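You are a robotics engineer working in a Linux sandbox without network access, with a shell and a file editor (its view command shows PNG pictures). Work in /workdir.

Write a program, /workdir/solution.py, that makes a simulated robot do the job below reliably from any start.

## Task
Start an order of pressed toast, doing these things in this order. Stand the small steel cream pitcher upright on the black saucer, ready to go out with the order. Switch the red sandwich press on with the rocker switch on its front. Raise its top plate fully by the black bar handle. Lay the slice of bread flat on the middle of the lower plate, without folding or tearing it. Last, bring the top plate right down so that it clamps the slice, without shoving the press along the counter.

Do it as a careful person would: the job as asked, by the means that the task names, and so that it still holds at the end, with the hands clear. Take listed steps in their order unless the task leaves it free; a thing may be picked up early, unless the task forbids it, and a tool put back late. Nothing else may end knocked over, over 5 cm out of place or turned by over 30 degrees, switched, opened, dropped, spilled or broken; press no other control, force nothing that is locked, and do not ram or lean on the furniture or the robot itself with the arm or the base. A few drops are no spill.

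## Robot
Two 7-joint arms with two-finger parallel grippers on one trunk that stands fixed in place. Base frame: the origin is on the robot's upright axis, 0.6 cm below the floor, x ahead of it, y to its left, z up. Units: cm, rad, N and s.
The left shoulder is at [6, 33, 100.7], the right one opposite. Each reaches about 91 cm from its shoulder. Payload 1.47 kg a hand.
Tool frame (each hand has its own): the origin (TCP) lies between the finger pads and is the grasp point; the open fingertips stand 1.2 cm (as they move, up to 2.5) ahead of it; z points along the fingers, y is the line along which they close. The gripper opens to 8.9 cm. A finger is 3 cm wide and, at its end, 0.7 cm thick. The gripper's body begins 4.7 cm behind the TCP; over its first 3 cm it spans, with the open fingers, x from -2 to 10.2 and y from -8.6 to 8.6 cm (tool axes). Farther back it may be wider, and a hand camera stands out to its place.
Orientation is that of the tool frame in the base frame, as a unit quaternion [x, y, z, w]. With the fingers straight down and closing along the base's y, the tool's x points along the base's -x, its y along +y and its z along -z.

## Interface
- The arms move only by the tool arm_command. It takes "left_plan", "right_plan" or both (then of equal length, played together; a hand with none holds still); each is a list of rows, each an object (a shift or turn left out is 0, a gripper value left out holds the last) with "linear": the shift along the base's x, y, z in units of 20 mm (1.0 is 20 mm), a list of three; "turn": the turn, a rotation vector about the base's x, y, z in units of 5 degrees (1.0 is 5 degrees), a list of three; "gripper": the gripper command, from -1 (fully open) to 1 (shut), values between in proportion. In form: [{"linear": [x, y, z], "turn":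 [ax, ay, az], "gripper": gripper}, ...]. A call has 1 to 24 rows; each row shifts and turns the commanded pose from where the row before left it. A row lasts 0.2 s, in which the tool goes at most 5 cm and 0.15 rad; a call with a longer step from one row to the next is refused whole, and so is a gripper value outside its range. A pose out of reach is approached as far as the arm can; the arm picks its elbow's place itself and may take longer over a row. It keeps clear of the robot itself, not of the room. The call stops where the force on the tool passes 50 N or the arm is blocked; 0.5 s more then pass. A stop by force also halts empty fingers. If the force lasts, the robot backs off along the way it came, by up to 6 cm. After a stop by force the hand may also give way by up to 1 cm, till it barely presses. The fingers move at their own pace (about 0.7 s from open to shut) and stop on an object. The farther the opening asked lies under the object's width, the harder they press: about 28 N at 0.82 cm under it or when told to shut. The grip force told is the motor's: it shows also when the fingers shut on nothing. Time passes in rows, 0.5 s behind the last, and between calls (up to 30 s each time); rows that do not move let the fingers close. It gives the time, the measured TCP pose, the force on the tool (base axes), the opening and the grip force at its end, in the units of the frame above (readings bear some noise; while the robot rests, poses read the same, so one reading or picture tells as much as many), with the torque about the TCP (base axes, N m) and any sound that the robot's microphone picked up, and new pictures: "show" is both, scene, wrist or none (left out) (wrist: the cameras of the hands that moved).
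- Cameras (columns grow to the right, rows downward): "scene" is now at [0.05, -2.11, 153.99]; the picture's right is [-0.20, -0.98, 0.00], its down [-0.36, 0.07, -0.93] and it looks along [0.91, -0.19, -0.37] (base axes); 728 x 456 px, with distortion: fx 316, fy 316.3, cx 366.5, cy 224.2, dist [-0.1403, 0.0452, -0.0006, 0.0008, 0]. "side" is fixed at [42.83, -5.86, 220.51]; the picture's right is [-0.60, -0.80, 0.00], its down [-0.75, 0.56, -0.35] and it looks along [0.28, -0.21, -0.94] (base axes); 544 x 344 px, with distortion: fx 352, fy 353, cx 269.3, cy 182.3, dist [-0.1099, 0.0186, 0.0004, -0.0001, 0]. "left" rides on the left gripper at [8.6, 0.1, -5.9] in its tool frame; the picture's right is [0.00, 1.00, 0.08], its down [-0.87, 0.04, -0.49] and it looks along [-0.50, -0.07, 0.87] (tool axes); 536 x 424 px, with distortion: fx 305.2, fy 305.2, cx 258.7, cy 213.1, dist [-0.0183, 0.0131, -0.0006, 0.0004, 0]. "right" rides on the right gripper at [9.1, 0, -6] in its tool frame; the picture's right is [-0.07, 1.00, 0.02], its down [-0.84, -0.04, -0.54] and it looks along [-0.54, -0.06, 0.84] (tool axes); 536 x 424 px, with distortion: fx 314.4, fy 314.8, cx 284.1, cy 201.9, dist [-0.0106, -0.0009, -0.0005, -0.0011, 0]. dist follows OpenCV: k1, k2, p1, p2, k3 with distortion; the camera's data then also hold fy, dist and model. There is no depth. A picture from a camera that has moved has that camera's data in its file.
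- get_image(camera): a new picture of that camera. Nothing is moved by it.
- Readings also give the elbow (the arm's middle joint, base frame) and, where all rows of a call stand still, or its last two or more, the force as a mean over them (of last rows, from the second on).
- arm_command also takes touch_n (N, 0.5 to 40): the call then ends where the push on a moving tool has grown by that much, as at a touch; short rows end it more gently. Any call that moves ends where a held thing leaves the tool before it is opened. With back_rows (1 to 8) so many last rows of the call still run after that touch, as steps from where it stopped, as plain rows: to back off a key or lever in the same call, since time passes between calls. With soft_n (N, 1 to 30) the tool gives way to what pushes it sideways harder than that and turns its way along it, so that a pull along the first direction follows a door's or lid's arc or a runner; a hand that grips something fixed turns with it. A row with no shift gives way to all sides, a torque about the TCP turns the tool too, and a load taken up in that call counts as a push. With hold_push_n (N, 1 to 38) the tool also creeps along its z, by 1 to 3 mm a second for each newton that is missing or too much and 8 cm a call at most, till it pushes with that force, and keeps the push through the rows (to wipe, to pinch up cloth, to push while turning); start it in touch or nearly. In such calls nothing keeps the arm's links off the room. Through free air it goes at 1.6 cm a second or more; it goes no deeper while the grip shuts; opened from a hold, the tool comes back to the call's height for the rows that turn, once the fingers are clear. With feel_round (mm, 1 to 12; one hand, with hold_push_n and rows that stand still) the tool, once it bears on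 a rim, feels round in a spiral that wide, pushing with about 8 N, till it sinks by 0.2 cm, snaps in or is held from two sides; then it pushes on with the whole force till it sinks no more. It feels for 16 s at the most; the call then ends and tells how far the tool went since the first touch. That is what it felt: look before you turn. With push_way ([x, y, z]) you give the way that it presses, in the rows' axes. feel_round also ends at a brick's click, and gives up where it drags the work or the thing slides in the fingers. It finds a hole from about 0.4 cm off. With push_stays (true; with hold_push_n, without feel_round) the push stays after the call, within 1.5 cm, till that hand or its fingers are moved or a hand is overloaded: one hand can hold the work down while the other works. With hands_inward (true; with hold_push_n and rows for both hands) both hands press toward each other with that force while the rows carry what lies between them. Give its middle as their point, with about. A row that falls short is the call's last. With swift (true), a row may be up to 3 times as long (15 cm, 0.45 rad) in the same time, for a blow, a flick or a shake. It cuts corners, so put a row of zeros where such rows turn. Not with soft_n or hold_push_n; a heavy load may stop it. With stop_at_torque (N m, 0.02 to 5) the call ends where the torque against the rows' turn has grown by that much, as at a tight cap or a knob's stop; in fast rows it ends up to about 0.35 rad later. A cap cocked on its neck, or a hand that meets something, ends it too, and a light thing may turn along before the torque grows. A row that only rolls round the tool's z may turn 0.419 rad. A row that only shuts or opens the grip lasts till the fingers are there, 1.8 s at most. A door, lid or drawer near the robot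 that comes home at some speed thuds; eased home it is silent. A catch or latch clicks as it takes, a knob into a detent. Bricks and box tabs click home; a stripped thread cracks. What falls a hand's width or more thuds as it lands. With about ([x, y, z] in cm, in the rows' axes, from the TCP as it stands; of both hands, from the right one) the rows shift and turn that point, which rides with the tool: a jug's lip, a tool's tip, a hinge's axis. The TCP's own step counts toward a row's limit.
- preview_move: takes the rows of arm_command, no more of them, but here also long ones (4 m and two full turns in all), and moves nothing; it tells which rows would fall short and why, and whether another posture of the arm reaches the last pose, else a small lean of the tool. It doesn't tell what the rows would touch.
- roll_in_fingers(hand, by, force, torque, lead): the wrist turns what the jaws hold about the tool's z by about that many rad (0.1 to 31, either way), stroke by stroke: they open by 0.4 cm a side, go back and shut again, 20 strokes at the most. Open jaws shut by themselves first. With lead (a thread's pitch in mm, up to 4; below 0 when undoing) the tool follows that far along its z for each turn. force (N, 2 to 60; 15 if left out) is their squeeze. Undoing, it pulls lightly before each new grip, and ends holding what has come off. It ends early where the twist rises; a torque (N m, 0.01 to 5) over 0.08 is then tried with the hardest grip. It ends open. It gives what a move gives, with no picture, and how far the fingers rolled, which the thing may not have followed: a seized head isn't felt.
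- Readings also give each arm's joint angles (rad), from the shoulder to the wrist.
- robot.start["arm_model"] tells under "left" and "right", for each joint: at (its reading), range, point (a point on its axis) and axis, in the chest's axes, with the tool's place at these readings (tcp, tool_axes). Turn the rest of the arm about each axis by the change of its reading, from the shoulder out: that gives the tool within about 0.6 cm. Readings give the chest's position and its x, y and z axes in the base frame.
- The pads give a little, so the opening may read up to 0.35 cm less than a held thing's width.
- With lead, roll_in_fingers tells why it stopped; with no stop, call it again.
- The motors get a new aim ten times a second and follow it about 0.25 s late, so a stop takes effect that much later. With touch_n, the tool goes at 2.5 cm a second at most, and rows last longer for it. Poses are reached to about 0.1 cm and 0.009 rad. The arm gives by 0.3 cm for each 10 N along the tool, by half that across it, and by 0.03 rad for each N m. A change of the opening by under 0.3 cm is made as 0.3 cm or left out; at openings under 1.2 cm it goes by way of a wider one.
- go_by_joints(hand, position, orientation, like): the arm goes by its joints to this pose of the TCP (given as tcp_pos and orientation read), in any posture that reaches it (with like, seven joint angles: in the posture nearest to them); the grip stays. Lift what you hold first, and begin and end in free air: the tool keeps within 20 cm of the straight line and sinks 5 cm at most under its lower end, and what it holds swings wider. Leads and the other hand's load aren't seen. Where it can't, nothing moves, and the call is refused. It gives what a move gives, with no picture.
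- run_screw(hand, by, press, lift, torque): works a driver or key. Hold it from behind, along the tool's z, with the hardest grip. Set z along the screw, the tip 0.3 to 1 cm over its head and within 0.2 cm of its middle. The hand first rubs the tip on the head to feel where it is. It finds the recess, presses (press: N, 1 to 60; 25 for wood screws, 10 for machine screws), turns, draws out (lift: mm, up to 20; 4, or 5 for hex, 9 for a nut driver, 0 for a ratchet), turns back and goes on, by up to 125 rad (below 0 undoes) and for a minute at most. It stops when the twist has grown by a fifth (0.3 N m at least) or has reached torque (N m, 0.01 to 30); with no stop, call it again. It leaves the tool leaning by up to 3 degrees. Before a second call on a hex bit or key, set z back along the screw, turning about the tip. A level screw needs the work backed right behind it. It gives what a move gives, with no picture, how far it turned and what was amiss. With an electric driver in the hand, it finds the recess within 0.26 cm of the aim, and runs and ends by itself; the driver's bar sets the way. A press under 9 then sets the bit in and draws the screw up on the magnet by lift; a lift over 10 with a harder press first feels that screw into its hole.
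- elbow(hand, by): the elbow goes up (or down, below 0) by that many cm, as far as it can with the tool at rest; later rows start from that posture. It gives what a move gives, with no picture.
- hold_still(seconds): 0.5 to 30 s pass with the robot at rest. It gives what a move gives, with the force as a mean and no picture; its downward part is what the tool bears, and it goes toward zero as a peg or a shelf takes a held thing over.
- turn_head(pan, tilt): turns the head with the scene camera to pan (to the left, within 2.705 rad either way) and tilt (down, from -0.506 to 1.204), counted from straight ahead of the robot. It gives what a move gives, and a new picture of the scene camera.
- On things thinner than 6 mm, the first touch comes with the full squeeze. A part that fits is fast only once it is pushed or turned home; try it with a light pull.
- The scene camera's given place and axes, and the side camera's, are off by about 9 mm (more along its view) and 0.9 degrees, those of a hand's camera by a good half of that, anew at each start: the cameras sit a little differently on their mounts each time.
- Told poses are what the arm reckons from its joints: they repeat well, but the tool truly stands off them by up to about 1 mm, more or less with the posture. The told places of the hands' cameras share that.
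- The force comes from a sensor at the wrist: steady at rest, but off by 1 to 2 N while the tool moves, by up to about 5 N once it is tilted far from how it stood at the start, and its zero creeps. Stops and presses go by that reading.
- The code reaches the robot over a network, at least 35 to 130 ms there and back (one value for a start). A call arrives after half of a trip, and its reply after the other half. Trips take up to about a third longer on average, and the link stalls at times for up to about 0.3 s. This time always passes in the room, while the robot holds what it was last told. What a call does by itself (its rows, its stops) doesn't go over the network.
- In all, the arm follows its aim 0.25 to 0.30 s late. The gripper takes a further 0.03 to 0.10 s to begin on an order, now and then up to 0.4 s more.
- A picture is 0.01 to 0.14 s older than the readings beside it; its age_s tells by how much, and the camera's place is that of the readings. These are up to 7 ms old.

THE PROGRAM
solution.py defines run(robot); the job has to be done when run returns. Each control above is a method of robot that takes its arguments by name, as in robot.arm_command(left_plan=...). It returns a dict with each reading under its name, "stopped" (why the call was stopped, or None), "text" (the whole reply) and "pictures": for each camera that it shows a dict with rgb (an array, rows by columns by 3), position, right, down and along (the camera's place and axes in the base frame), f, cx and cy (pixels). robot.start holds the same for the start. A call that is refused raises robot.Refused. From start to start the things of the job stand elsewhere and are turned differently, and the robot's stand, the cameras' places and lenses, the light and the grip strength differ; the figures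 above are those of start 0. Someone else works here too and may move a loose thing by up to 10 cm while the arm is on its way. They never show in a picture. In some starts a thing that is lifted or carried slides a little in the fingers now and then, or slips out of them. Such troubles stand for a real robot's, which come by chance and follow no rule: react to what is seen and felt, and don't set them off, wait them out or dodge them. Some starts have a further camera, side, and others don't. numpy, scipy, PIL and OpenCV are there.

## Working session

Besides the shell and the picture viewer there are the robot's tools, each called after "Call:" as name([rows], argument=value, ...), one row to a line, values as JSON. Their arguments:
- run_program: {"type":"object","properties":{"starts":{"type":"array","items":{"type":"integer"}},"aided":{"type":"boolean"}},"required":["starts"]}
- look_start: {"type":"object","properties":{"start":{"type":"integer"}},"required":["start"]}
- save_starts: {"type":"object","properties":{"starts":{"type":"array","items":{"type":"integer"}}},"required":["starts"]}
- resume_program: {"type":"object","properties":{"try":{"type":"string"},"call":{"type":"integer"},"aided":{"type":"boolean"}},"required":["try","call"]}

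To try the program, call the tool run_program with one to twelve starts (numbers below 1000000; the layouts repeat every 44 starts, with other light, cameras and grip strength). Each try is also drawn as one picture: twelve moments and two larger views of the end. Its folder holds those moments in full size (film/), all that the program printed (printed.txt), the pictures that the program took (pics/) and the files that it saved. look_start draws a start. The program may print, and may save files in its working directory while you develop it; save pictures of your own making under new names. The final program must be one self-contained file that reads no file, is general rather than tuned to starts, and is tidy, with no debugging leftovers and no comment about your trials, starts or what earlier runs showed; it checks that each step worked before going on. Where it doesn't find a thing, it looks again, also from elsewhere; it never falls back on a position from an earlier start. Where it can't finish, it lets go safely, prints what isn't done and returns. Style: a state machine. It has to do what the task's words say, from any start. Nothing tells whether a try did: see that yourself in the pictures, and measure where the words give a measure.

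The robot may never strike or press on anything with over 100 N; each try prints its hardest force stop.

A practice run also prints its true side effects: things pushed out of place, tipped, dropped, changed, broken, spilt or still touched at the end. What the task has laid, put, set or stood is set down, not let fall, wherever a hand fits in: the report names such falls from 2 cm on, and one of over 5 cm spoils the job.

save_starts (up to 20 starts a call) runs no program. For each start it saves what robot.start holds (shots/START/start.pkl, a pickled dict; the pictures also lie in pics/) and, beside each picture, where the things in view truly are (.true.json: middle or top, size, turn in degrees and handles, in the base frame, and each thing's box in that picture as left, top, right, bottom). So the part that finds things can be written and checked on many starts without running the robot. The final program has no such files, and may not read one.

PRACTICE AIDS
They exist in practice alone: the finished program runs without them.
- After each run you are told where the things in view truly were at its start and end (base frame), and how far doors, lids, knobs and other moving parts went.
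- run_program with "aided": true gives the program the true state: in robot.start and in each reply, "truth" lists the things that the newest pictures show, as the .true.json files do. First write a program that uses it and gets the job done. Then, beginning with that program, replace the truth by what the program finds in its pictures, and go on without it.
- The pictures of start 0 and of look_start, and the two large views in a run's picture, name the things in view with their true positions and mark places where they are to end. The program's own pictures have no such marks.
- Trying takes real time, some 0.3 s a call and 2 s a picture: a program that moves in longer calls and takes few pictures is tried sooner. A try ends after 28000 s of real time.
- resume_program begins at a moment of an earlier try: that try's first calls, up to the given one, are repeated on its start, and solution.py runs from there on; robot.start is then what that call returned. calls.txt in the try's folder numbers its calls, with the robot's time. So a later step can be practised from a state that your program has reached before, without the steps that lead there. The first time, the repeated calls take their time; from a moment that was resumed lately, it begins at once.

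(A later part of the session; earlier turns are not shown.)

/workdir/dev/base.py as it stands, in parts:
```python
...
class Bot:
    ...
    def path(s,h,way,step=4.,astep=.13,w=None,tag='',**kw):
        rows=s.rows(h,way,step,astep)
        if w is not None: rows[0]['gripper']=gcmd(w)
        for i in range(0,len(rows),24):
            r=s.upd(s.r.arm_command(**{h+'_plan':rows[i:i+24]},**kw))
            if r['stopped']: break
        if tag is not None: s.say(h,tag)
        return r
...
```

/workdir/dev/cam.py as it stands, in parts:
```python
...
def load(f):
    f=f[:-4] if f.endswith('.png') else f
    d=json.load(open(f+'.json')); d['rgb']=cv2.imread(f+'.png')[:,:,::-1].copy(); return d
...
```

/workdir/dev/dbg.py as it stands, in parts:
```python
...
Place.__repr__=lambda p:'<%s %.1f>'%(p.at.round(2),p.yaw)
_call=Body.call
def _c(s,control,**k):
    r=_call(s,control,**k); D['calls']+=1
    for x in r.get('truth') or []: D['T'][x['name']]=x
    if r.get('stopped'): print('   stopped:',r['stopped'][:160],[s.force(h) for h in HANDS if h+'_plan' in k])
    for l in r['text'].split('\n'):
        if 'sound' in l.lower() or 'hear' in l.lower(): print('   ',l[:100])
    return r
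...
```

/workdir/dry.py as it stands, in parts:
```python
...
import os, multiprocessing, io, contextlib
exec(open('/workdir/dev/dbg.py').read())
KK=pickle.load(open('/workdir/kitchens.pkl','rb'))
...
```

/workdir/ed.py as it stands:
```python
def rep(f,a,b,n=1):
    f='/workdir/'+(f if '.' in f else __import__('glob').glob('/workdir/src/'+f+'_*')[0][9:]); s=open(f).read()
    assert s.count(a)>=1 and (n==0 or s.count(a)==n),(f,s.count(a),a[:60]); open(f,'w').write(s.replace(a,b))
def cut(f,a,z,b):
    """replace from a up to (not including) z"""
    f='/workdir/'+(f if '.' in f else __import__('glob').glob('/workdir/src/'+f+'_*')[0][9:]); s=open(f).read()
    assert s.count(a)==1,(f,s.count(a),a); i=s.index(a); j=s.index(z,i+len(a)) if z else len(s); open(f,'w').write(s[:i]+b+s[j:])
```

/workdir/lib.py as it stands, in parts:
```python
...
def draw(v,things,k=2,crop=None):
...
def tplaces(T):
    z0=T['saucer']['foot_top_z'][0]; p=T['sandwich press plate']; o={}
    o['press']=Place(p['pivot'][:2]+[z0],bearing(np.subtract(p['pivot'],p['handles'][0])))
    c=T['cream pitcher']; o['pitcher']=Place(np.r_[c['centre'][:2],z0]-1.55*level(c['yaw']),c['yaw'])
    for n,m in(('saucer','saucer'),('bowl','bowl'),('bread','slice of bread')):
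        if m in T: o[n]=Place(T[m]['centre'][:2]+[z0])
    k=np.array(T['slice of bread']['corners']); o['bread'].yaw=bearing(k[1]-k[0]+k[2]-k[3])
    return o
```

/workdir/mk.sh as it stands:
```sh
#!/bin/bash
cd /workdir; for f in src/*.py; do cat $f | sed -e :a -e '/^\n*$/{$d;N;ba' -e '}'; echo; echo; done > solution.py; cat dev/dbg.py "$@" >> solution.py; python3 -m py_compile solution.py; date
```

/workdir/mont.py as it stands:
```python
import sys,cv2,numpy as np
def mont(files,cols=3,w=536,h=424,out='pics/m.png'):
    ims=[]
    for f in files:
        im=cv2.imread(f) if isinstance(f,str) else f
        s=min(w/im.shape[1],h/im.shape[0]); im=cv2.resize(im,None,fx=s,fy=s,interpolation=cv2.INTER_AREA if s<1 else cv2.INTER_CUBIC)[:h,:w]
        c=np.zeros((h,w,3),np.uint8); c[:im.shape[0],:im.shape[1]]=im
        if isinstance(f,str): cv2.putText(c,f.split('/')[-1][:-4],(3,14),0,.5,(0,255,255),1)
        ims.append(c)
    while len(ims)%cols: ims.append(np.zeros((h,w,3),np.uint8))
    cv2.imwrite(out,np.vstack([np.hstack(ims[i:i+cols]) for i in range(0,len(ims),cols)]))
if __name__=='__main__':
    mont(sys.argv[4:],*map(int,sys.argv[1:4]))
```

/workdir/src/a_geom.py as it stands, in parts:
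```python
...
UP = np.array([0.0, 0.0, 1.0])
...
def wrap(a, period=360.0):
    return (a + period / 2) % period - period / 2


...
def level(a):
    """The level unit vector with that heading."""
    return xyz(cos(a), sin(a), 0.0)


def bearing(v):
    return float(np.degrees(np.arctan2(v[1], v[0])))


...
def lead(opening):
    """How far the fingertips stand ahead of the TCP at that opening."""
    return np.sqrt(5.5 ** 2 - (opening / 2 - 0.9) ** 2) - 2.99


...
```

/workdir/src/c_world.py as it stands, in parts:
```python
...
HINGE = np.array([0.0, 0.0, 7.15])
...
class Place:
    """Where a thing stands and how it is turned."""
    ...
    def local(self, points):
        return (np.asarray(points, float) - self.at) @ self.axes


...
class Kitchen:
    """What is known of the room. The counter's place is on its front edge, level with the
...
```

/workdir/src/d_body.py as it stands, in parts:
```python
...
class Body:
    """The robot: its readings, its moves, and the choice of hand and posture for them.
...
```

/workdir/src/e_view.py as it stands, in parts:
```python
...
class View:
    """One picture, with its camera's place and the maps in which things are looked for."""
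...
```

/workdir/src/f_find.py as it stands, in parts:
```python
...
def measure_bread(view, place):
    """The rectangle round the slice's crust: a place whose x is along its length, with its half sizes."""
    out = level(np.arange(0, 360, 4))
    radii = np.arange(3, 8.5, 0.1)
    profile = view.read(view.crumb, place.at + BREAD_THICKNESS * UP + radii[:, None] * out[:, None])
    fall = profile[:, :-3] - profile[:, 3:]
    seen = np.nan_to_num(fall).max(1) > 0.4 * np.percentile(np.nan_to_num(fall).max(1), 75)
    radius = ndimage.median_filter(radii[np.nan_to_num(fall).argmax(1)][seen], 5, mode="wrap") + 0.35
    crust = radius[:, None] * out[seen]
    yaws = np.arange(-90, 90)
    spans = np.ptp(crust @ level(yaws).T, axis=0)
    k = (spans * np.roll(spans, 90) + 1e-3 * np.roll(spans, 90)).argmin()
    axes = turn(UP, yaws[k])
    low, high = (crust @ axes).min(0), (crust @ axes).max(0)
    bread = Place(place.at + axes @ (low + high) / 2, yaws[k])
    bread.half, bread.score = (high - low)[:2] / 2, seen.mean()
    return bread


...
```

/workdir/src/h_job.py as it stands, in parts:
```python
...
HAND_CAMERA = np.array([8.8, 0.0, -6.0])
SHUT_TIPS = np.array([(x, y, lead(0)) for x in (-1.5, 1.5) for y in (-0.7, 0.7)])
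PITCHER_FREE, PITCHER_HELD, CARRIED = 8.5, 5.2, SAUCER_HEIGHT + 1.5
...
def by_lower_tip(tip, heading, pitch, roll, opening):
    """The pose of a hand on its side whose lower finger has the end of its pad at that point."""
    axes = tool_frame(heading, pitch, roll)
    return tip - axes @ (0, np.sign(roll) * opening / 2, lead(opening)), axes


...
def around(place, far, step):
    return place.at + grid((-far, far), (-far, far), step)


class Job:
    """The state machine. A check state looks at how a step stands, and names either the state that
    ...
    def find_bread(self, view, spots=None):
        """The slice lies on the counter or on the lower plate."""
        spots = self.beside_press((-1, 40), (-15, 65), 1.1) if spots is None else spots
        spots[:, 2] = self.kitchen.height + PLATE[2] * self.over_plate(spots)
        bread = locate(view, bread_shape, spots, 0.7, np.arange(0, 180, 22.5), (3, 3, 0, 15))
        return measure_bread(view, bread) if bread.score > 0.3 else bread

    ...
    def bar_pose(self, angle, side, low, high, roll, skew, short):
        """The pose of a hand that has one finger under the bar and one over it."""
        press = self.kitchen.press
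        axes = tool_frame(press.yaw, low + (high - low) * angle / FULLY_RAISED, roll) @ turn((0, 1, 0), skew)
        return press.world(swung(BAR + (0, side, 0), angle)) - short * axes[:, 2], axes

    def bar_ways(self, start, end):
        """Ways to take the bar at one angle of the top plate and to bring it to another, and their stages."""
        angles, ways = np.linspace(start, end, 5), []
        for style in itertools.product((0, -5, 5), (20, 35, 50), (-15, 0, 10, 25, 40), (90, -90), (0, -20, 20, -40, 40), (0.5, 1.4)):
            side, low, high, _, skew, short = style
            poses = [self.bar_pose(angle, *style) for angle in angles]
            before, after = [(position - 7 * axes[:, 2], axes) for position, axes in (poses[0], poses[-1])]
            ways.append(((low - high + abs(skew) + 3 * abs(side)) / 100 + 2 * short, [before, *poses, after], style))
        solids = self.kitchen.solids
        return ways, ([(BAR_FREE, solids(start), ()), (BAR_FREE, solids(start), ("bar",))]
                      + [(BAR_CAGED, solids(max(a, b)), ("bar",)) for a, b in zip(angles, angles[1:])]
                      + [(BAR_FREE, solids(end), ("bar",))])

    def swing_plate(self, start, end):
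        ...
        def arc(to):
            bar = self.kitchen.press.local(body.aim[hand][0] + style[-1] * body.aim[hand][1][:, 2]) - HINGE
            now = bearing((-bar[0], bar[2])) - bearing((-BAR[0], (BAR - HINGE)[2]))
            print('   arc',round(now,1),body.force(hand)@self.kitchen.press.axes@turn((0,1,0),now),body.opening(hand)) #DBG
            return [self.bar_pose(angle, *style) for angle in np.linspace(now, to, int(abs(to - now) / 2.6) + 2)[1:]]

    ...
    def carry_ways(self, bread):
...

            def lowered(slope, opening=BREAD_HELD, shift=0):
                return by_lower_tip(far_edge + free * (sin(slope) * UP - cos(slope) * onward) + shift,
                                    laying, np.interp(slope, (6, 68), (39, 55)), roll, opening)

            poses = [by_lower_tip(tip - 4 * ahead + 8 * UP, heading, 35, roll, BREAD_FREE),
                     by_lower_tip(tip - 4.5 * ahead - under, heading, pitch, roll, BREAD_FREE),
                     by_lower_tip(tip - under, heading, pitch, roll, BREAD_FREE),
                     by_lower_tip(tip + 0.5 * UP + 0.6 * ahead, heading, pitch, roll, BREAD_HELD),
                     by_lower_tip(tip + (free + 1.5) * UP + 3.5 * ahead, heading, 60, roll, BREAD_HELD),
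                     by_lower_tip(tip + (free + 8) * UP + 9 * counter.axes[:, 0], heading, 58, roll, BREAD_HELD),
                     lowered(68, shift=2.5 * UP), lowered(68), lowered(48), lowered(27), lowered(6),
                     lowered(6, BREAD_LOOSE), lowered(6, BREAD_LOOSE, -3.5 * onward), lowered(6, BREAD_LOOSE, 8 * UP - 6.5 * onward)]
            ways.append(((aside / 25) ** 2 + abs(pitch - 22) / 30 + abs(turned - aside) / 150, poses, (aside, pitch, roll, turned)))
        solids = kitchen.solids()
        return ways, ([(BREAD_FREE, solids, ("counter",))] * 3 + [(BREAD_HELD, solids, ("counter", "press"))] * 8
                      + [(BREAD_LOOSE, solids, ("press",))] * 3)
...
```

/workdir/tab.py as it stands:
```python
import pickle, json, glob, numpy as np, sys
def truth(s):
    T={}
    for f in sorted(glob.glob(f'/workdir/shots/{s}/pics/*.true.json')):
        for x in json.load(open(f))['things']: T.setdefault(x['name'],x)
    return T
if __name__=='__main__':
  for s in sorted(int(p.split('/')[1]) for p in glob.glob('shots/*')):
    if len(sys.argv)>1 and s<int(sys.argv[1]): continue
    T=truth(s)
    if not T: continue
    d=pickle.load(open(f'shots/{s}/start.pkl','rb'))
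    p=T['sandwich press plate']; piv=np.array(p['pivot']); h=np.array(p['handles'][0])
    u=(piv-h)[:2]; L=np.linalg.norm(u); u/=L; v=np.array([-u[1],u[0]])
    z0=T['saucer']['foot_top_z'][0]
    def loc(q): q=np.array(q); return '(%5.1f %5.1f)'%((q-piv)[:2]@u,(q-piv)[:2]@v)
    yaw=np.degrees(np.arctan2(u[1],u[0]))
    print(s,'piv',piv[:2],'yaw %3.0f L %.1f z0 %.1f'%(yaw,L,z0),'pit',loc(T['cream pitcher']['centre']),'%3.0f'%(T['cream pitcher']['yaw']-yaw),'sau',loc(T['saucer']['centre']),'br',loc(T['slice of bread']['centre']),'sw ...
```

```bash
cd /workdir; sed -n '1,/== raise/p' runs/011_start3/printed.txt | grep -v "posture off" | cut -c1-130; sed -n '1,/== raise/p' runs/011_start4/printed.txt| grep -v "posture off" | cut -c1-130
```

```text
== survey call 0 t 0.0 real 0
   found press <[ 78.58 -17.8   91.93] 17.8> 0.68  err [-0.22 -1.7   0.68] -0.5
   found counter <[ 47.22 -39.75  91.93] 1.9> 0.97  
   found kettle <[90.64 24.6  91.93] -186.9> 0.00  
   found bowl <[ 56.63 -54.99  91.93] 0.0> 0.70  err [-0.37 -1.49  0.63] 0.0
   rest left 0.44 22.9 16.2 [ 0.51 -0.48 -0.29  1.61  0.    0.69  0.  ]
   rest right 0.59 19.6 15.3 [ 0.29 -0.61 -0.02  1.45  0.    0.69  0.  ]
== align call 5 t 10.4 real 17
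   found press <[ 78.45 -17.78  91.83] 17.9> 0.67  err [-0.35 -1.68  0.58] -0.5
   found kettle <[90.47 24.62 91.83] -188.0> 0.00  
   found bowl <[ 56.47 -54.99  91.83] 0.0> 0.96  err [-0.53 -1.49  0.53] 0.0
   chose right 0.11 (0, 70) [ 0.02 -0.62  0.18  2.19 -0.02  0.84  0.19]
   fingers right [-0.36  0.21  0.15] 0.9
   found press <[ 78.84 -16.18  91.36] 18.4> 0.77  err [ 0.04 -0.08  0.11] 0.0
   found kettle <[90.46 26.34 91.36] -187.5> 0.00  
   found bowl <[ 57.2  -53.58  91.36] 0.0> 0.96  err [ 0.2  -0.08  0.06] 0.0
== feel_counter call 8 t 14.5 real 25
   chose right 1.21 (12, 0, 50) [ 0.99  0.23  0.09  1.79 -0.81  0.9  -0.09]
   stopped: stopped in row 11 (right hand): the force on the tool changed by as much as was asked; the commanded pose now lies on 
   stopped: stopped in row 16 (right hand): the force on the tool changed by as much as was asked; the commanded pose now lies on 
   felt 91.13119478550048 -0.22624748476927437 [ 0.36 52.7  -0.73]
== check_pitcher call 16 t 33.1 real 56
   chose right 0.16 (0, 70) [ 1.24  0.32 -0.33  1.32 -0.52  1.09  1.06]
   fingers right [-0.36  0.24  0.14] 0.92
   found saucer <[57.2  27.23 91.13] -0.0> 0.56  err [ 0.   -0.07 -0.17] -0.0
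   found pitcher <[73.98  4.72 91.13] 88.5> 0.63  err [ 0.25 -0.23 -0.17] -2.5
== move_pitcher call 19 t 36.9 real 64
   chose right 2.86 (54, 58, 9.0) [ 0.08  0.74  0.59  1.05 -0.13  0.95 -0.49]
   fingers right [-0.43  0.3   0.13] 0.82
   found pitcher <[73.81  4.88 91.13] 88.5> 0.62  err [ 0.08 -0.07 -0.17] -2.5
   found saucer <[57.23 27.14 91.13] -0.0> 0.55  err [ 0.03 -0.16 -0.17] -0.0
   stopped: stopped in row 16 (right hand): the force on the tool changed by as much as was asked; the commanded pose now lies on 
== check_pitcher call 31 t 62.1 real 114
   chose right 0.2 (0, 70) [ 1.57  0.73 -0.76  1.06 -0.14  1.08  1.06]
   fingers right [-0.38  0.23  0.12] 0.81
   found saucer <[57.26 27.22 91.13] -0.0> 0.61  err [ 0.06 -0.08 -0.17] -0.0
   found pitcher <[57.32 27.1  92.03] 97.5> 0.50  err [ 0.04 -0.15 -0.17] 8.5
== switch_on call 35 t 66.4 real 123
   chose right 0.18 (0, 70) [ 0.28 -0.58  0.03  2.19 -0.22  0.83  0.36]
   fingers right [-0.33  0.23  0.14] 0.9
   found press <[ 78.83 -16.17  91.13] 18.4> 0.66  err [ 0.03 -0.07 -0.12] 0.0
   chose right 3.55 (30, 20, -45) [ 1.54 -0.74 -2.15  2.07 -2.27 -0.86  0.1 ]
   lamp 4.6430397 0.0
   stopped: stopped in row 13 (right hand): the force on the tool changed by as much as was asked; the commanded pose now lies on 
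   pushed 4 [-1.49  0.28  0.4 ] [-0.17 -0.03 -0.03]
   lamp 1.9143715 0.0
   stopped: stopped in row 18 (right hand): the force on the tool changed by as much as was asked; the commanded pose now lies on 
    heard: click
   pushed 8 [-2.15  0.82 -0.2 ] [ 0.09 -0.05 -0.01]
   lamp 201.04059 0.0
== raise_plate call 51 t 91.9 real 173
== survey call 0 t 0.0 real 0
   found press <[ 57.06 -59.88  91.31] -26.4> 0.60  err [ 0.26  2.52 -0.44] 1.3
   found counter <[ 19.11 -62.52  91.31] -37.6> 0.86  
   found kettle <[ 96.63 -34.84  91.31] 141.2> 0.00  
   found bowl <[ 44.2  -83.26  91.31] 0.0> 0.22  
   rest left 1.2 30.6 4.1 [-0.23 -0.33  0.18  1.77  0.    1.29  0.  ]
   rest right 1.63 8.8 15.5 [ 0.55 -0.93 -0.11  1.5   0.    1.31  0.  ]
== align call 5 t 11.1 real 18
   found press <[ 57.24 -59.67  91.45] -26.4> 0.62  err [ 0.44  2.73 -0.3 ] 1.3
   found kettle <[ 96.84 -34.63  91.45] 141.8> 0.00  
   found bowl <[ 18.46 -74.59  91.45] 0.0> 0.97  
   chose right 0.16 (0, 70) [-0.55 -1.17  0.14  2.43 -0.01  1.16  0.22]
   fingers right [ 0.62 -0.02 -0.43] 0.7
   found press <[ 57.09 -62.3   91.88] -27.3> 0.70  err [0.29 0.1  0.13] 0.3
   found kettle <[ 97.1  -37.92  91.88] 140.8> 0.00  
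   found bowl <[ 18.07 -76.57  91.88] 0.0> 0.97  err [-0.03 -0.07  0.08] -0.0
== feel_counter call 8 t 15.3 real 27
   chose right 1.39 (12, 0, 50) [-0.39 -0.14  0.88  2.15 -0.69  0.91 -0.01]
   stopped: stopped in row 12 (right hand): the force on the tool changed by as much as was asked; the commanded pose now lies on 
   stopped: stopped in row 15 (right hand): the force on the tool changed by as much as was asked; the commanded pose now lies on 
   felt 91.6377011793733 -0.2399212481895603 [ 0.12 59.76 -0.71]
== check_pitcher call 17 t 36.0 real 61
   chose right 0.14 (0, 70) [-0.61 -0.27  0.93  1.84 -0.45  1.09  1.16]
   fingers right [ 0.57 -0.   -0.37] 0.67
   found saucer <[ 68.02 -17.23  91.64] -0.0> 0.66  err [ 0.22  0.07 -0.16] -0.0
   found pitcher <[ 66.78 -44.38  91.64] 64.5> 0.59  err [ 0.23 -0.27 -0.16] -0.5
== move_pitcher call 20 t 40.2 real 69
   chose right 1.91 (90, 86, 7.4) [-0.21  0.51 -0.    1.07  0.06  1.53 -1.11]
   fingers right [ 0.57 -0.02 -0.34] 0.68
   found pitcher <[ 66.25 -44.21  91.64] 61.5> 0.82  err [-0.29 -0.11 -0.16] -3.5
   found saucer <[ 67.77 -17.34  91.64] 0.0> 0.78  err [-0.03 -0.04 -0.16] -0.0
   stopped: stopped in row 16 (right hand): the force on the tool changed by as much as was asked; the commanded pose now lies on 
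== check_pitcher call 31 t 67.2 real 121
   chose right 0.2 (0, 70) [-1.35 -0.59  1.66  1.71 -0.07  1.    1.14]
   fingers right [ 0.59  0.02 -0.45] 0.58
   found saucer <[ 68.02 -17.34  91.64] -0.0> 0.69  err [ 0.22 -0.04 -0.16] -0.0
   found pitcher <[ 68.33 -17.09  92.54] 70.5> 0.67  err [ 0.26  0.03 -0.16] 4.5
== switch_on call 35 t 73.7 real 132
   chose right 0.19 (0, 70) [-0.31 -1.11  0.01  2.41 -0.26  1.16  0.39]
   fingers right [ 0.62 -0.   -0.51] 0.6
   found press <[ 57.18 -62.13  91.64] -26.9> 0.53  err [ 0.38  0.27 -0.11] 0.7
   chose right 2.33 (30, 20, -45) [ 0.03 -0.79 -1.78  2.41 -2.61 -0.93  0.19]
   lamp 3.5552216 0.0
   stopped: stopped in row 7 (right hand): the force on the tool changed by as much as was asked; the commanded pose now lies on t
   pushed 4 [0.53 0.5  0.5 ] [-0.54 -0.04  0.01]
   lamp 2.9426308 0.0
   stopped: stopped in row 11 (right hand): the force on the tool changed by as much as was asked; the commanded pose now lies on 
    heard: click
   pushed 8 [ 0.31  0.27 -0.1 ] [-0.3  -0.01 -0.02]
   lamp 218.57762 0.0
== raise_plate call 51 t 99.5 real 181
```

View /workdir/runs/011_start4/film.png

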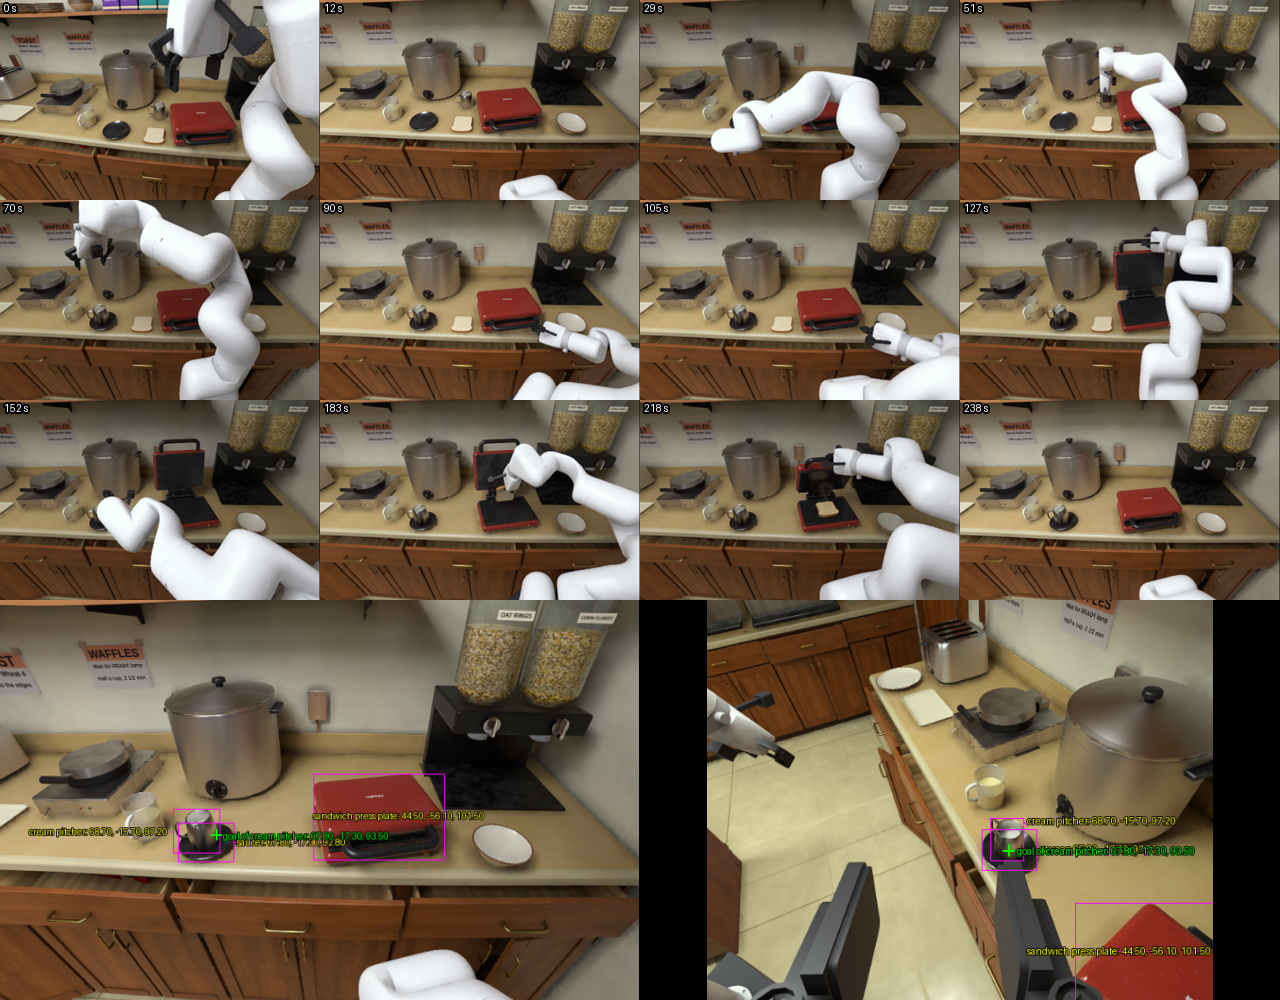

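```bash
cd /workdir && export OMP_NUM_THREADS=1 OPENBLAS_NUM_THREADS=1 && cat >> lib.py <<'E'
def vload(f):
    p=pickle.load(open(f,'rb')); v=View(p); v.shown=p['shown'].astype(np.float32); v.p=p; v.K=Kitchen(); v.tag=f.split('runs/')[-1].replace('_start',':').replace('.pkl','')
    for k,x in p['K'].items():
        if isinstance(x,tuple): q=Place(x[1],x[2]); q.score,q.half=x[3:]; x=q
        setattr(v.K,k,x)
    return v
def tplace(T,name):
    t=T.get({'press':'sandwich press plate','pitcher':'cream pitcher','slice':'slice of bread'}.get(name,name))
    if not t: return None
    if name=='press': return Place(np.array(t['pivot'])-HINGE,bearing(t['axis'])-90 if t['now']>30 else bearing(np.subtract(t['pivot'],t['handles'][0])))
    if name=='slice': k=np.array(t['corners']); return Place(np.array(t['centre'])-.62*UP,bearing(k[1]-k[0]+k[2]-k[3]))
    return Place(np.r_[t['centre'][:2],t['foot_top_z'][0]]-1.55*level(t['yaw'])*(name=='pitcher'),t['yaw'])
def label(im,t,w=400):
    im=cv2.resize(im,None,fx=w/im.shape[1],fy=w/im.shape[1],interpolation=cv2.INTER_AREA); cv2.putText(im,t,(3,14),0,.45,(0,255,255),1); return im
E
cat > sv.py <<'E'
from lib import *
fs=[f for a in sys.argv[1:] for f in sorted(glob.glob('runs/'+a))]
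mont([label(draw(v,[],1),v.tag,380) for v in map(vload,fs)],4,380,300)
E
python3 sv.py '011_start4/v*slice*' '011_start4/v*edge*' '011_start4/v*_[uso][nhpv]*' '011_start3/v*lay*'; ls runs/011_start4
```

```text
calls.txt
film
film.png
pics
printed.txt
s000.pkl
s005.pkl
s008.pkl
s017.pkl
s020.pkl
s031.pkl
s035.pkl
s051.pkl
s066.pkl
s070.pkl
s077.pkl
s095.pkl
s098.pkl
solution.py
v01_survey_scene.pkl
v02_align_scene.pkl
v03_align_right.pkl
v04_check_pitcher_right.pkl
v05_move_pitcher_right.pkl
v06_move_pitcher_right.pkl
v07_check_pitcher_right.pkl
v08_switch_on_right.pkl
v09_switch_on_right.pkl
v10_switch_on_right.pkl
v11_switch_on_right.pkl
v12_raise_plate_scene.pkl
v13_check_slice_right.pkl
v14_slide_to_edge_right.pkl
v15_slide_to_edge_right.pkl
v16_lay_slice_right.pkl
v17_under_right.pkl
v18_shut_right.pkl
v19_up_right.pkl
v20_over_right.pkl
v21_check_slice_right.pkl
v22_lower_plate_scene.pkl
```

View /workdir/pics/m.png

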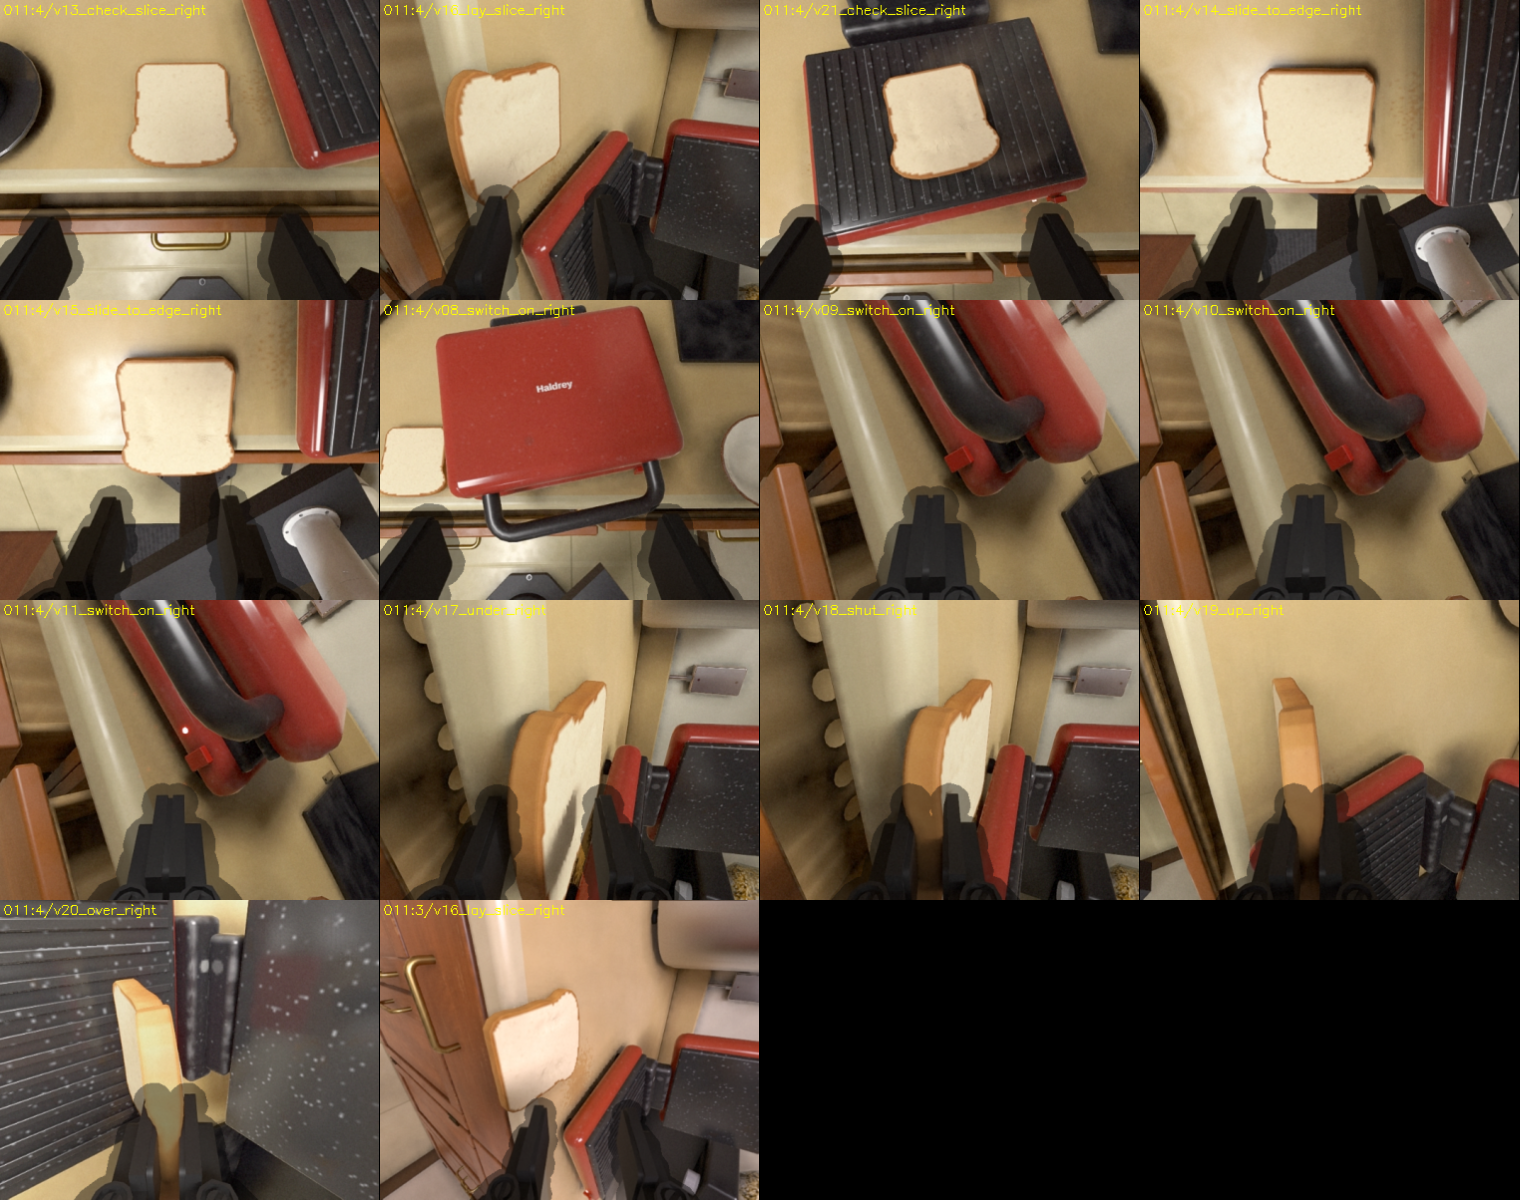

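```bash
cd /workdir && export OMP_NUM_THREADS=1 OPENBLAS_NUM_THREADS=1 && python3 - <<'E'
from ed import *
cut('f','    fall = profile[:, :-3]','    crust = radius','''    fall = np.nan_to_num(profile[:, :-3] - profile[:, 3:])
    steep = (fall > 0.3 * np.percentile(fall.max(1), 75)) & (fall == ndimage.maximum_filter1d(fall, 5))
    seen = steep.any(1)
    radius = ndimage.median_filter(radii[steep.argmax(1)][seen], 5, mode="wrap") + 0.35
''')
rep('h','by_lower_tip(tip + 0.5 * UP + 0.6 * ahead,','by_lower_tip(tip + 0.5 * UP,')
rep('h','SHUT_TIPS = np.array([(x, y, lead(0)) for x in (-1.5, 1.5) for y in (-0.7, 0.7)])','SHUT_TIPS = np.array([(x, y, lead(0) - 0.1) for x in (-1.4, 1.4) for y in (-0.6, 0.6)])')
rep('h','''angle)) - short * axes[:, 2], axes''','''angle)) - np.interp(angle, (45, 60), (0.5, short)) * axes[:, 2], axes''')
rep('h','(0, -20, 20, -40, 40), (0.5, 1.4))','(0, -10, 10, -20, 20, -40, 40), (0.5, 1.2, 1.8))')
cut('h','''            bar = self.kitchen.press.local(body.aim''','''            print('   arc''','''            now = min(np.arange(0, 100.5, 0.5), key=lambda a: np.linalg.norm(self.bar_pose(a, *style)[0] - body.aim[hand][0]))
''')
rep('dev/dbg.py',"_call=Body.call\n","""_call=Body.call
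import builtins
def print(*a,**k):
    if os.path.basename(os.getcwd())=='workdir': return builtins.print(*a,**k)
    with open('log.txt','a') as f: builtins.print(*a,file=f)
    if not str(a[0]).startswith(('  ','==')): builtins.print(*a)
""")
rep('dev/dbg.py',"r['stopped'][:160]","r['stopped'].replace('the force on the tool changed by as much as was asked; the commanded pose now lies on','TOUCH#').split('#')[0][:160]")
E
cat > tb.py <<'E'
from lib import *
for f in sorted(glob.glob('runs/%s/v*'%sys.argv[1])):
    if not any(k in f for k in('slice','edge')): continue
    v=vload(f); t=tplace(v.p['truth'],'slice'); j=Job.__new__(Job); j.kitchen=v.K
    if not t: continue
    b=j.find_bread(v,around(t,5,.8) if 'scene' not in f else None); print(v.tag,(b.at-t.at)[:2],round(wrap(b.yaw-t.yaw,90)),b.half,round(b.score,2))
E
python3 tb.py '011*'; ONLY=raise,lower python3 dry.py 0 16 10 14 | grep -E "START|^raise|^lower|slow" | cut -c1-110; ./mk.sh
```

```text
011:3/v13_check_slice_left [0.14 0.05] 0 [5.75 5.48] 1.0
011:3/v14_slide_to_edge_left [0.02 0.08] 0 [5.8  5.44] 1.0
011:3/v15_slide_to_edge_left [0.12 0.02] 0 [5.8  5.41] 0.99
011:3/v16_lay_slice_right [ 0.2  -0.12] 1 [5.88 5.46] 0.97
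011:3/v21_check_slice_right [ 0.12 -0.01] 0 [5.74 5.54] 1.0
011:4/v13_check_slice_right [-0.01 -0.04] 0 [5.76 5.47] 1.0
011:4/v14_slide_to_edge_right [-0.03 -0.01] 0 [5.78 5.38] 0.99
011:4/v15_slide_to_edge_right [0.07 0.17] 0 [5.8  5.52] 1.0
011:4/v16_lay_slice_right [-0.01  0.16] -1 [5.7  5.15] 0.91
011:4/v21_check_slice_right [ 0.11 -0.07] 0 [5.75 5.54] 1.0
START 0 counter yaw 3 robot [-56.  64.]
raise right 4.82 (0, 20, 0, -90, 0, 1.2) [-0.83 -0.32  0.43  2.88 -0.62 -0.8  -1.12]
   slow 24
lower TROUBLE no hand has a clear way
START 16 counter yaw 6 robot [-51.  35.]
raise right 4.69 (0, 20, 0, -90, 0, 1.2) [ 0.33 -0.34  0.03  2.95  0.06 -0.68 -1.59]
   slow 26
lower TROUBLE no hand has a clear way
START 10 counter yaw 4 robot [-45.  38.]
raise right 2.86 (0, 20, 10, 90, 0, 0.5) [-0.13 -0.81  0.33  2.88  2.19  0.4  -0.51]
lower right 2.69 (0, 20, 10, 90, 0, 0.5) [ 0.06  0.36  0.32  1.43  0.52 -0.03  0.94]
START 14 counter yaw 4 robot [-46.  39.]
raise right 2.91 (0, 20, 10, -90, 0, 0.5) [ 0.42 -0.75 -0.09  2.83 -2.1   0.32  0.59]
lower right 2.73 (0, 20, 10, -90, 0, 0.5) [ 0.49  0.38 -0.4   1.38 -0.48  0.02 -0.94]
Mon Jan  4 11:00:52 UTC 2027
```

```bash
cd /workdir && python3 - <<'E'
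from ed import *
rep('h','(0.5, 1.2, 1.8))','(0.5, 1.4))')
E
./mk.sh
```

```text
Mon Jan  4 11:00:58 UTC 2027
```

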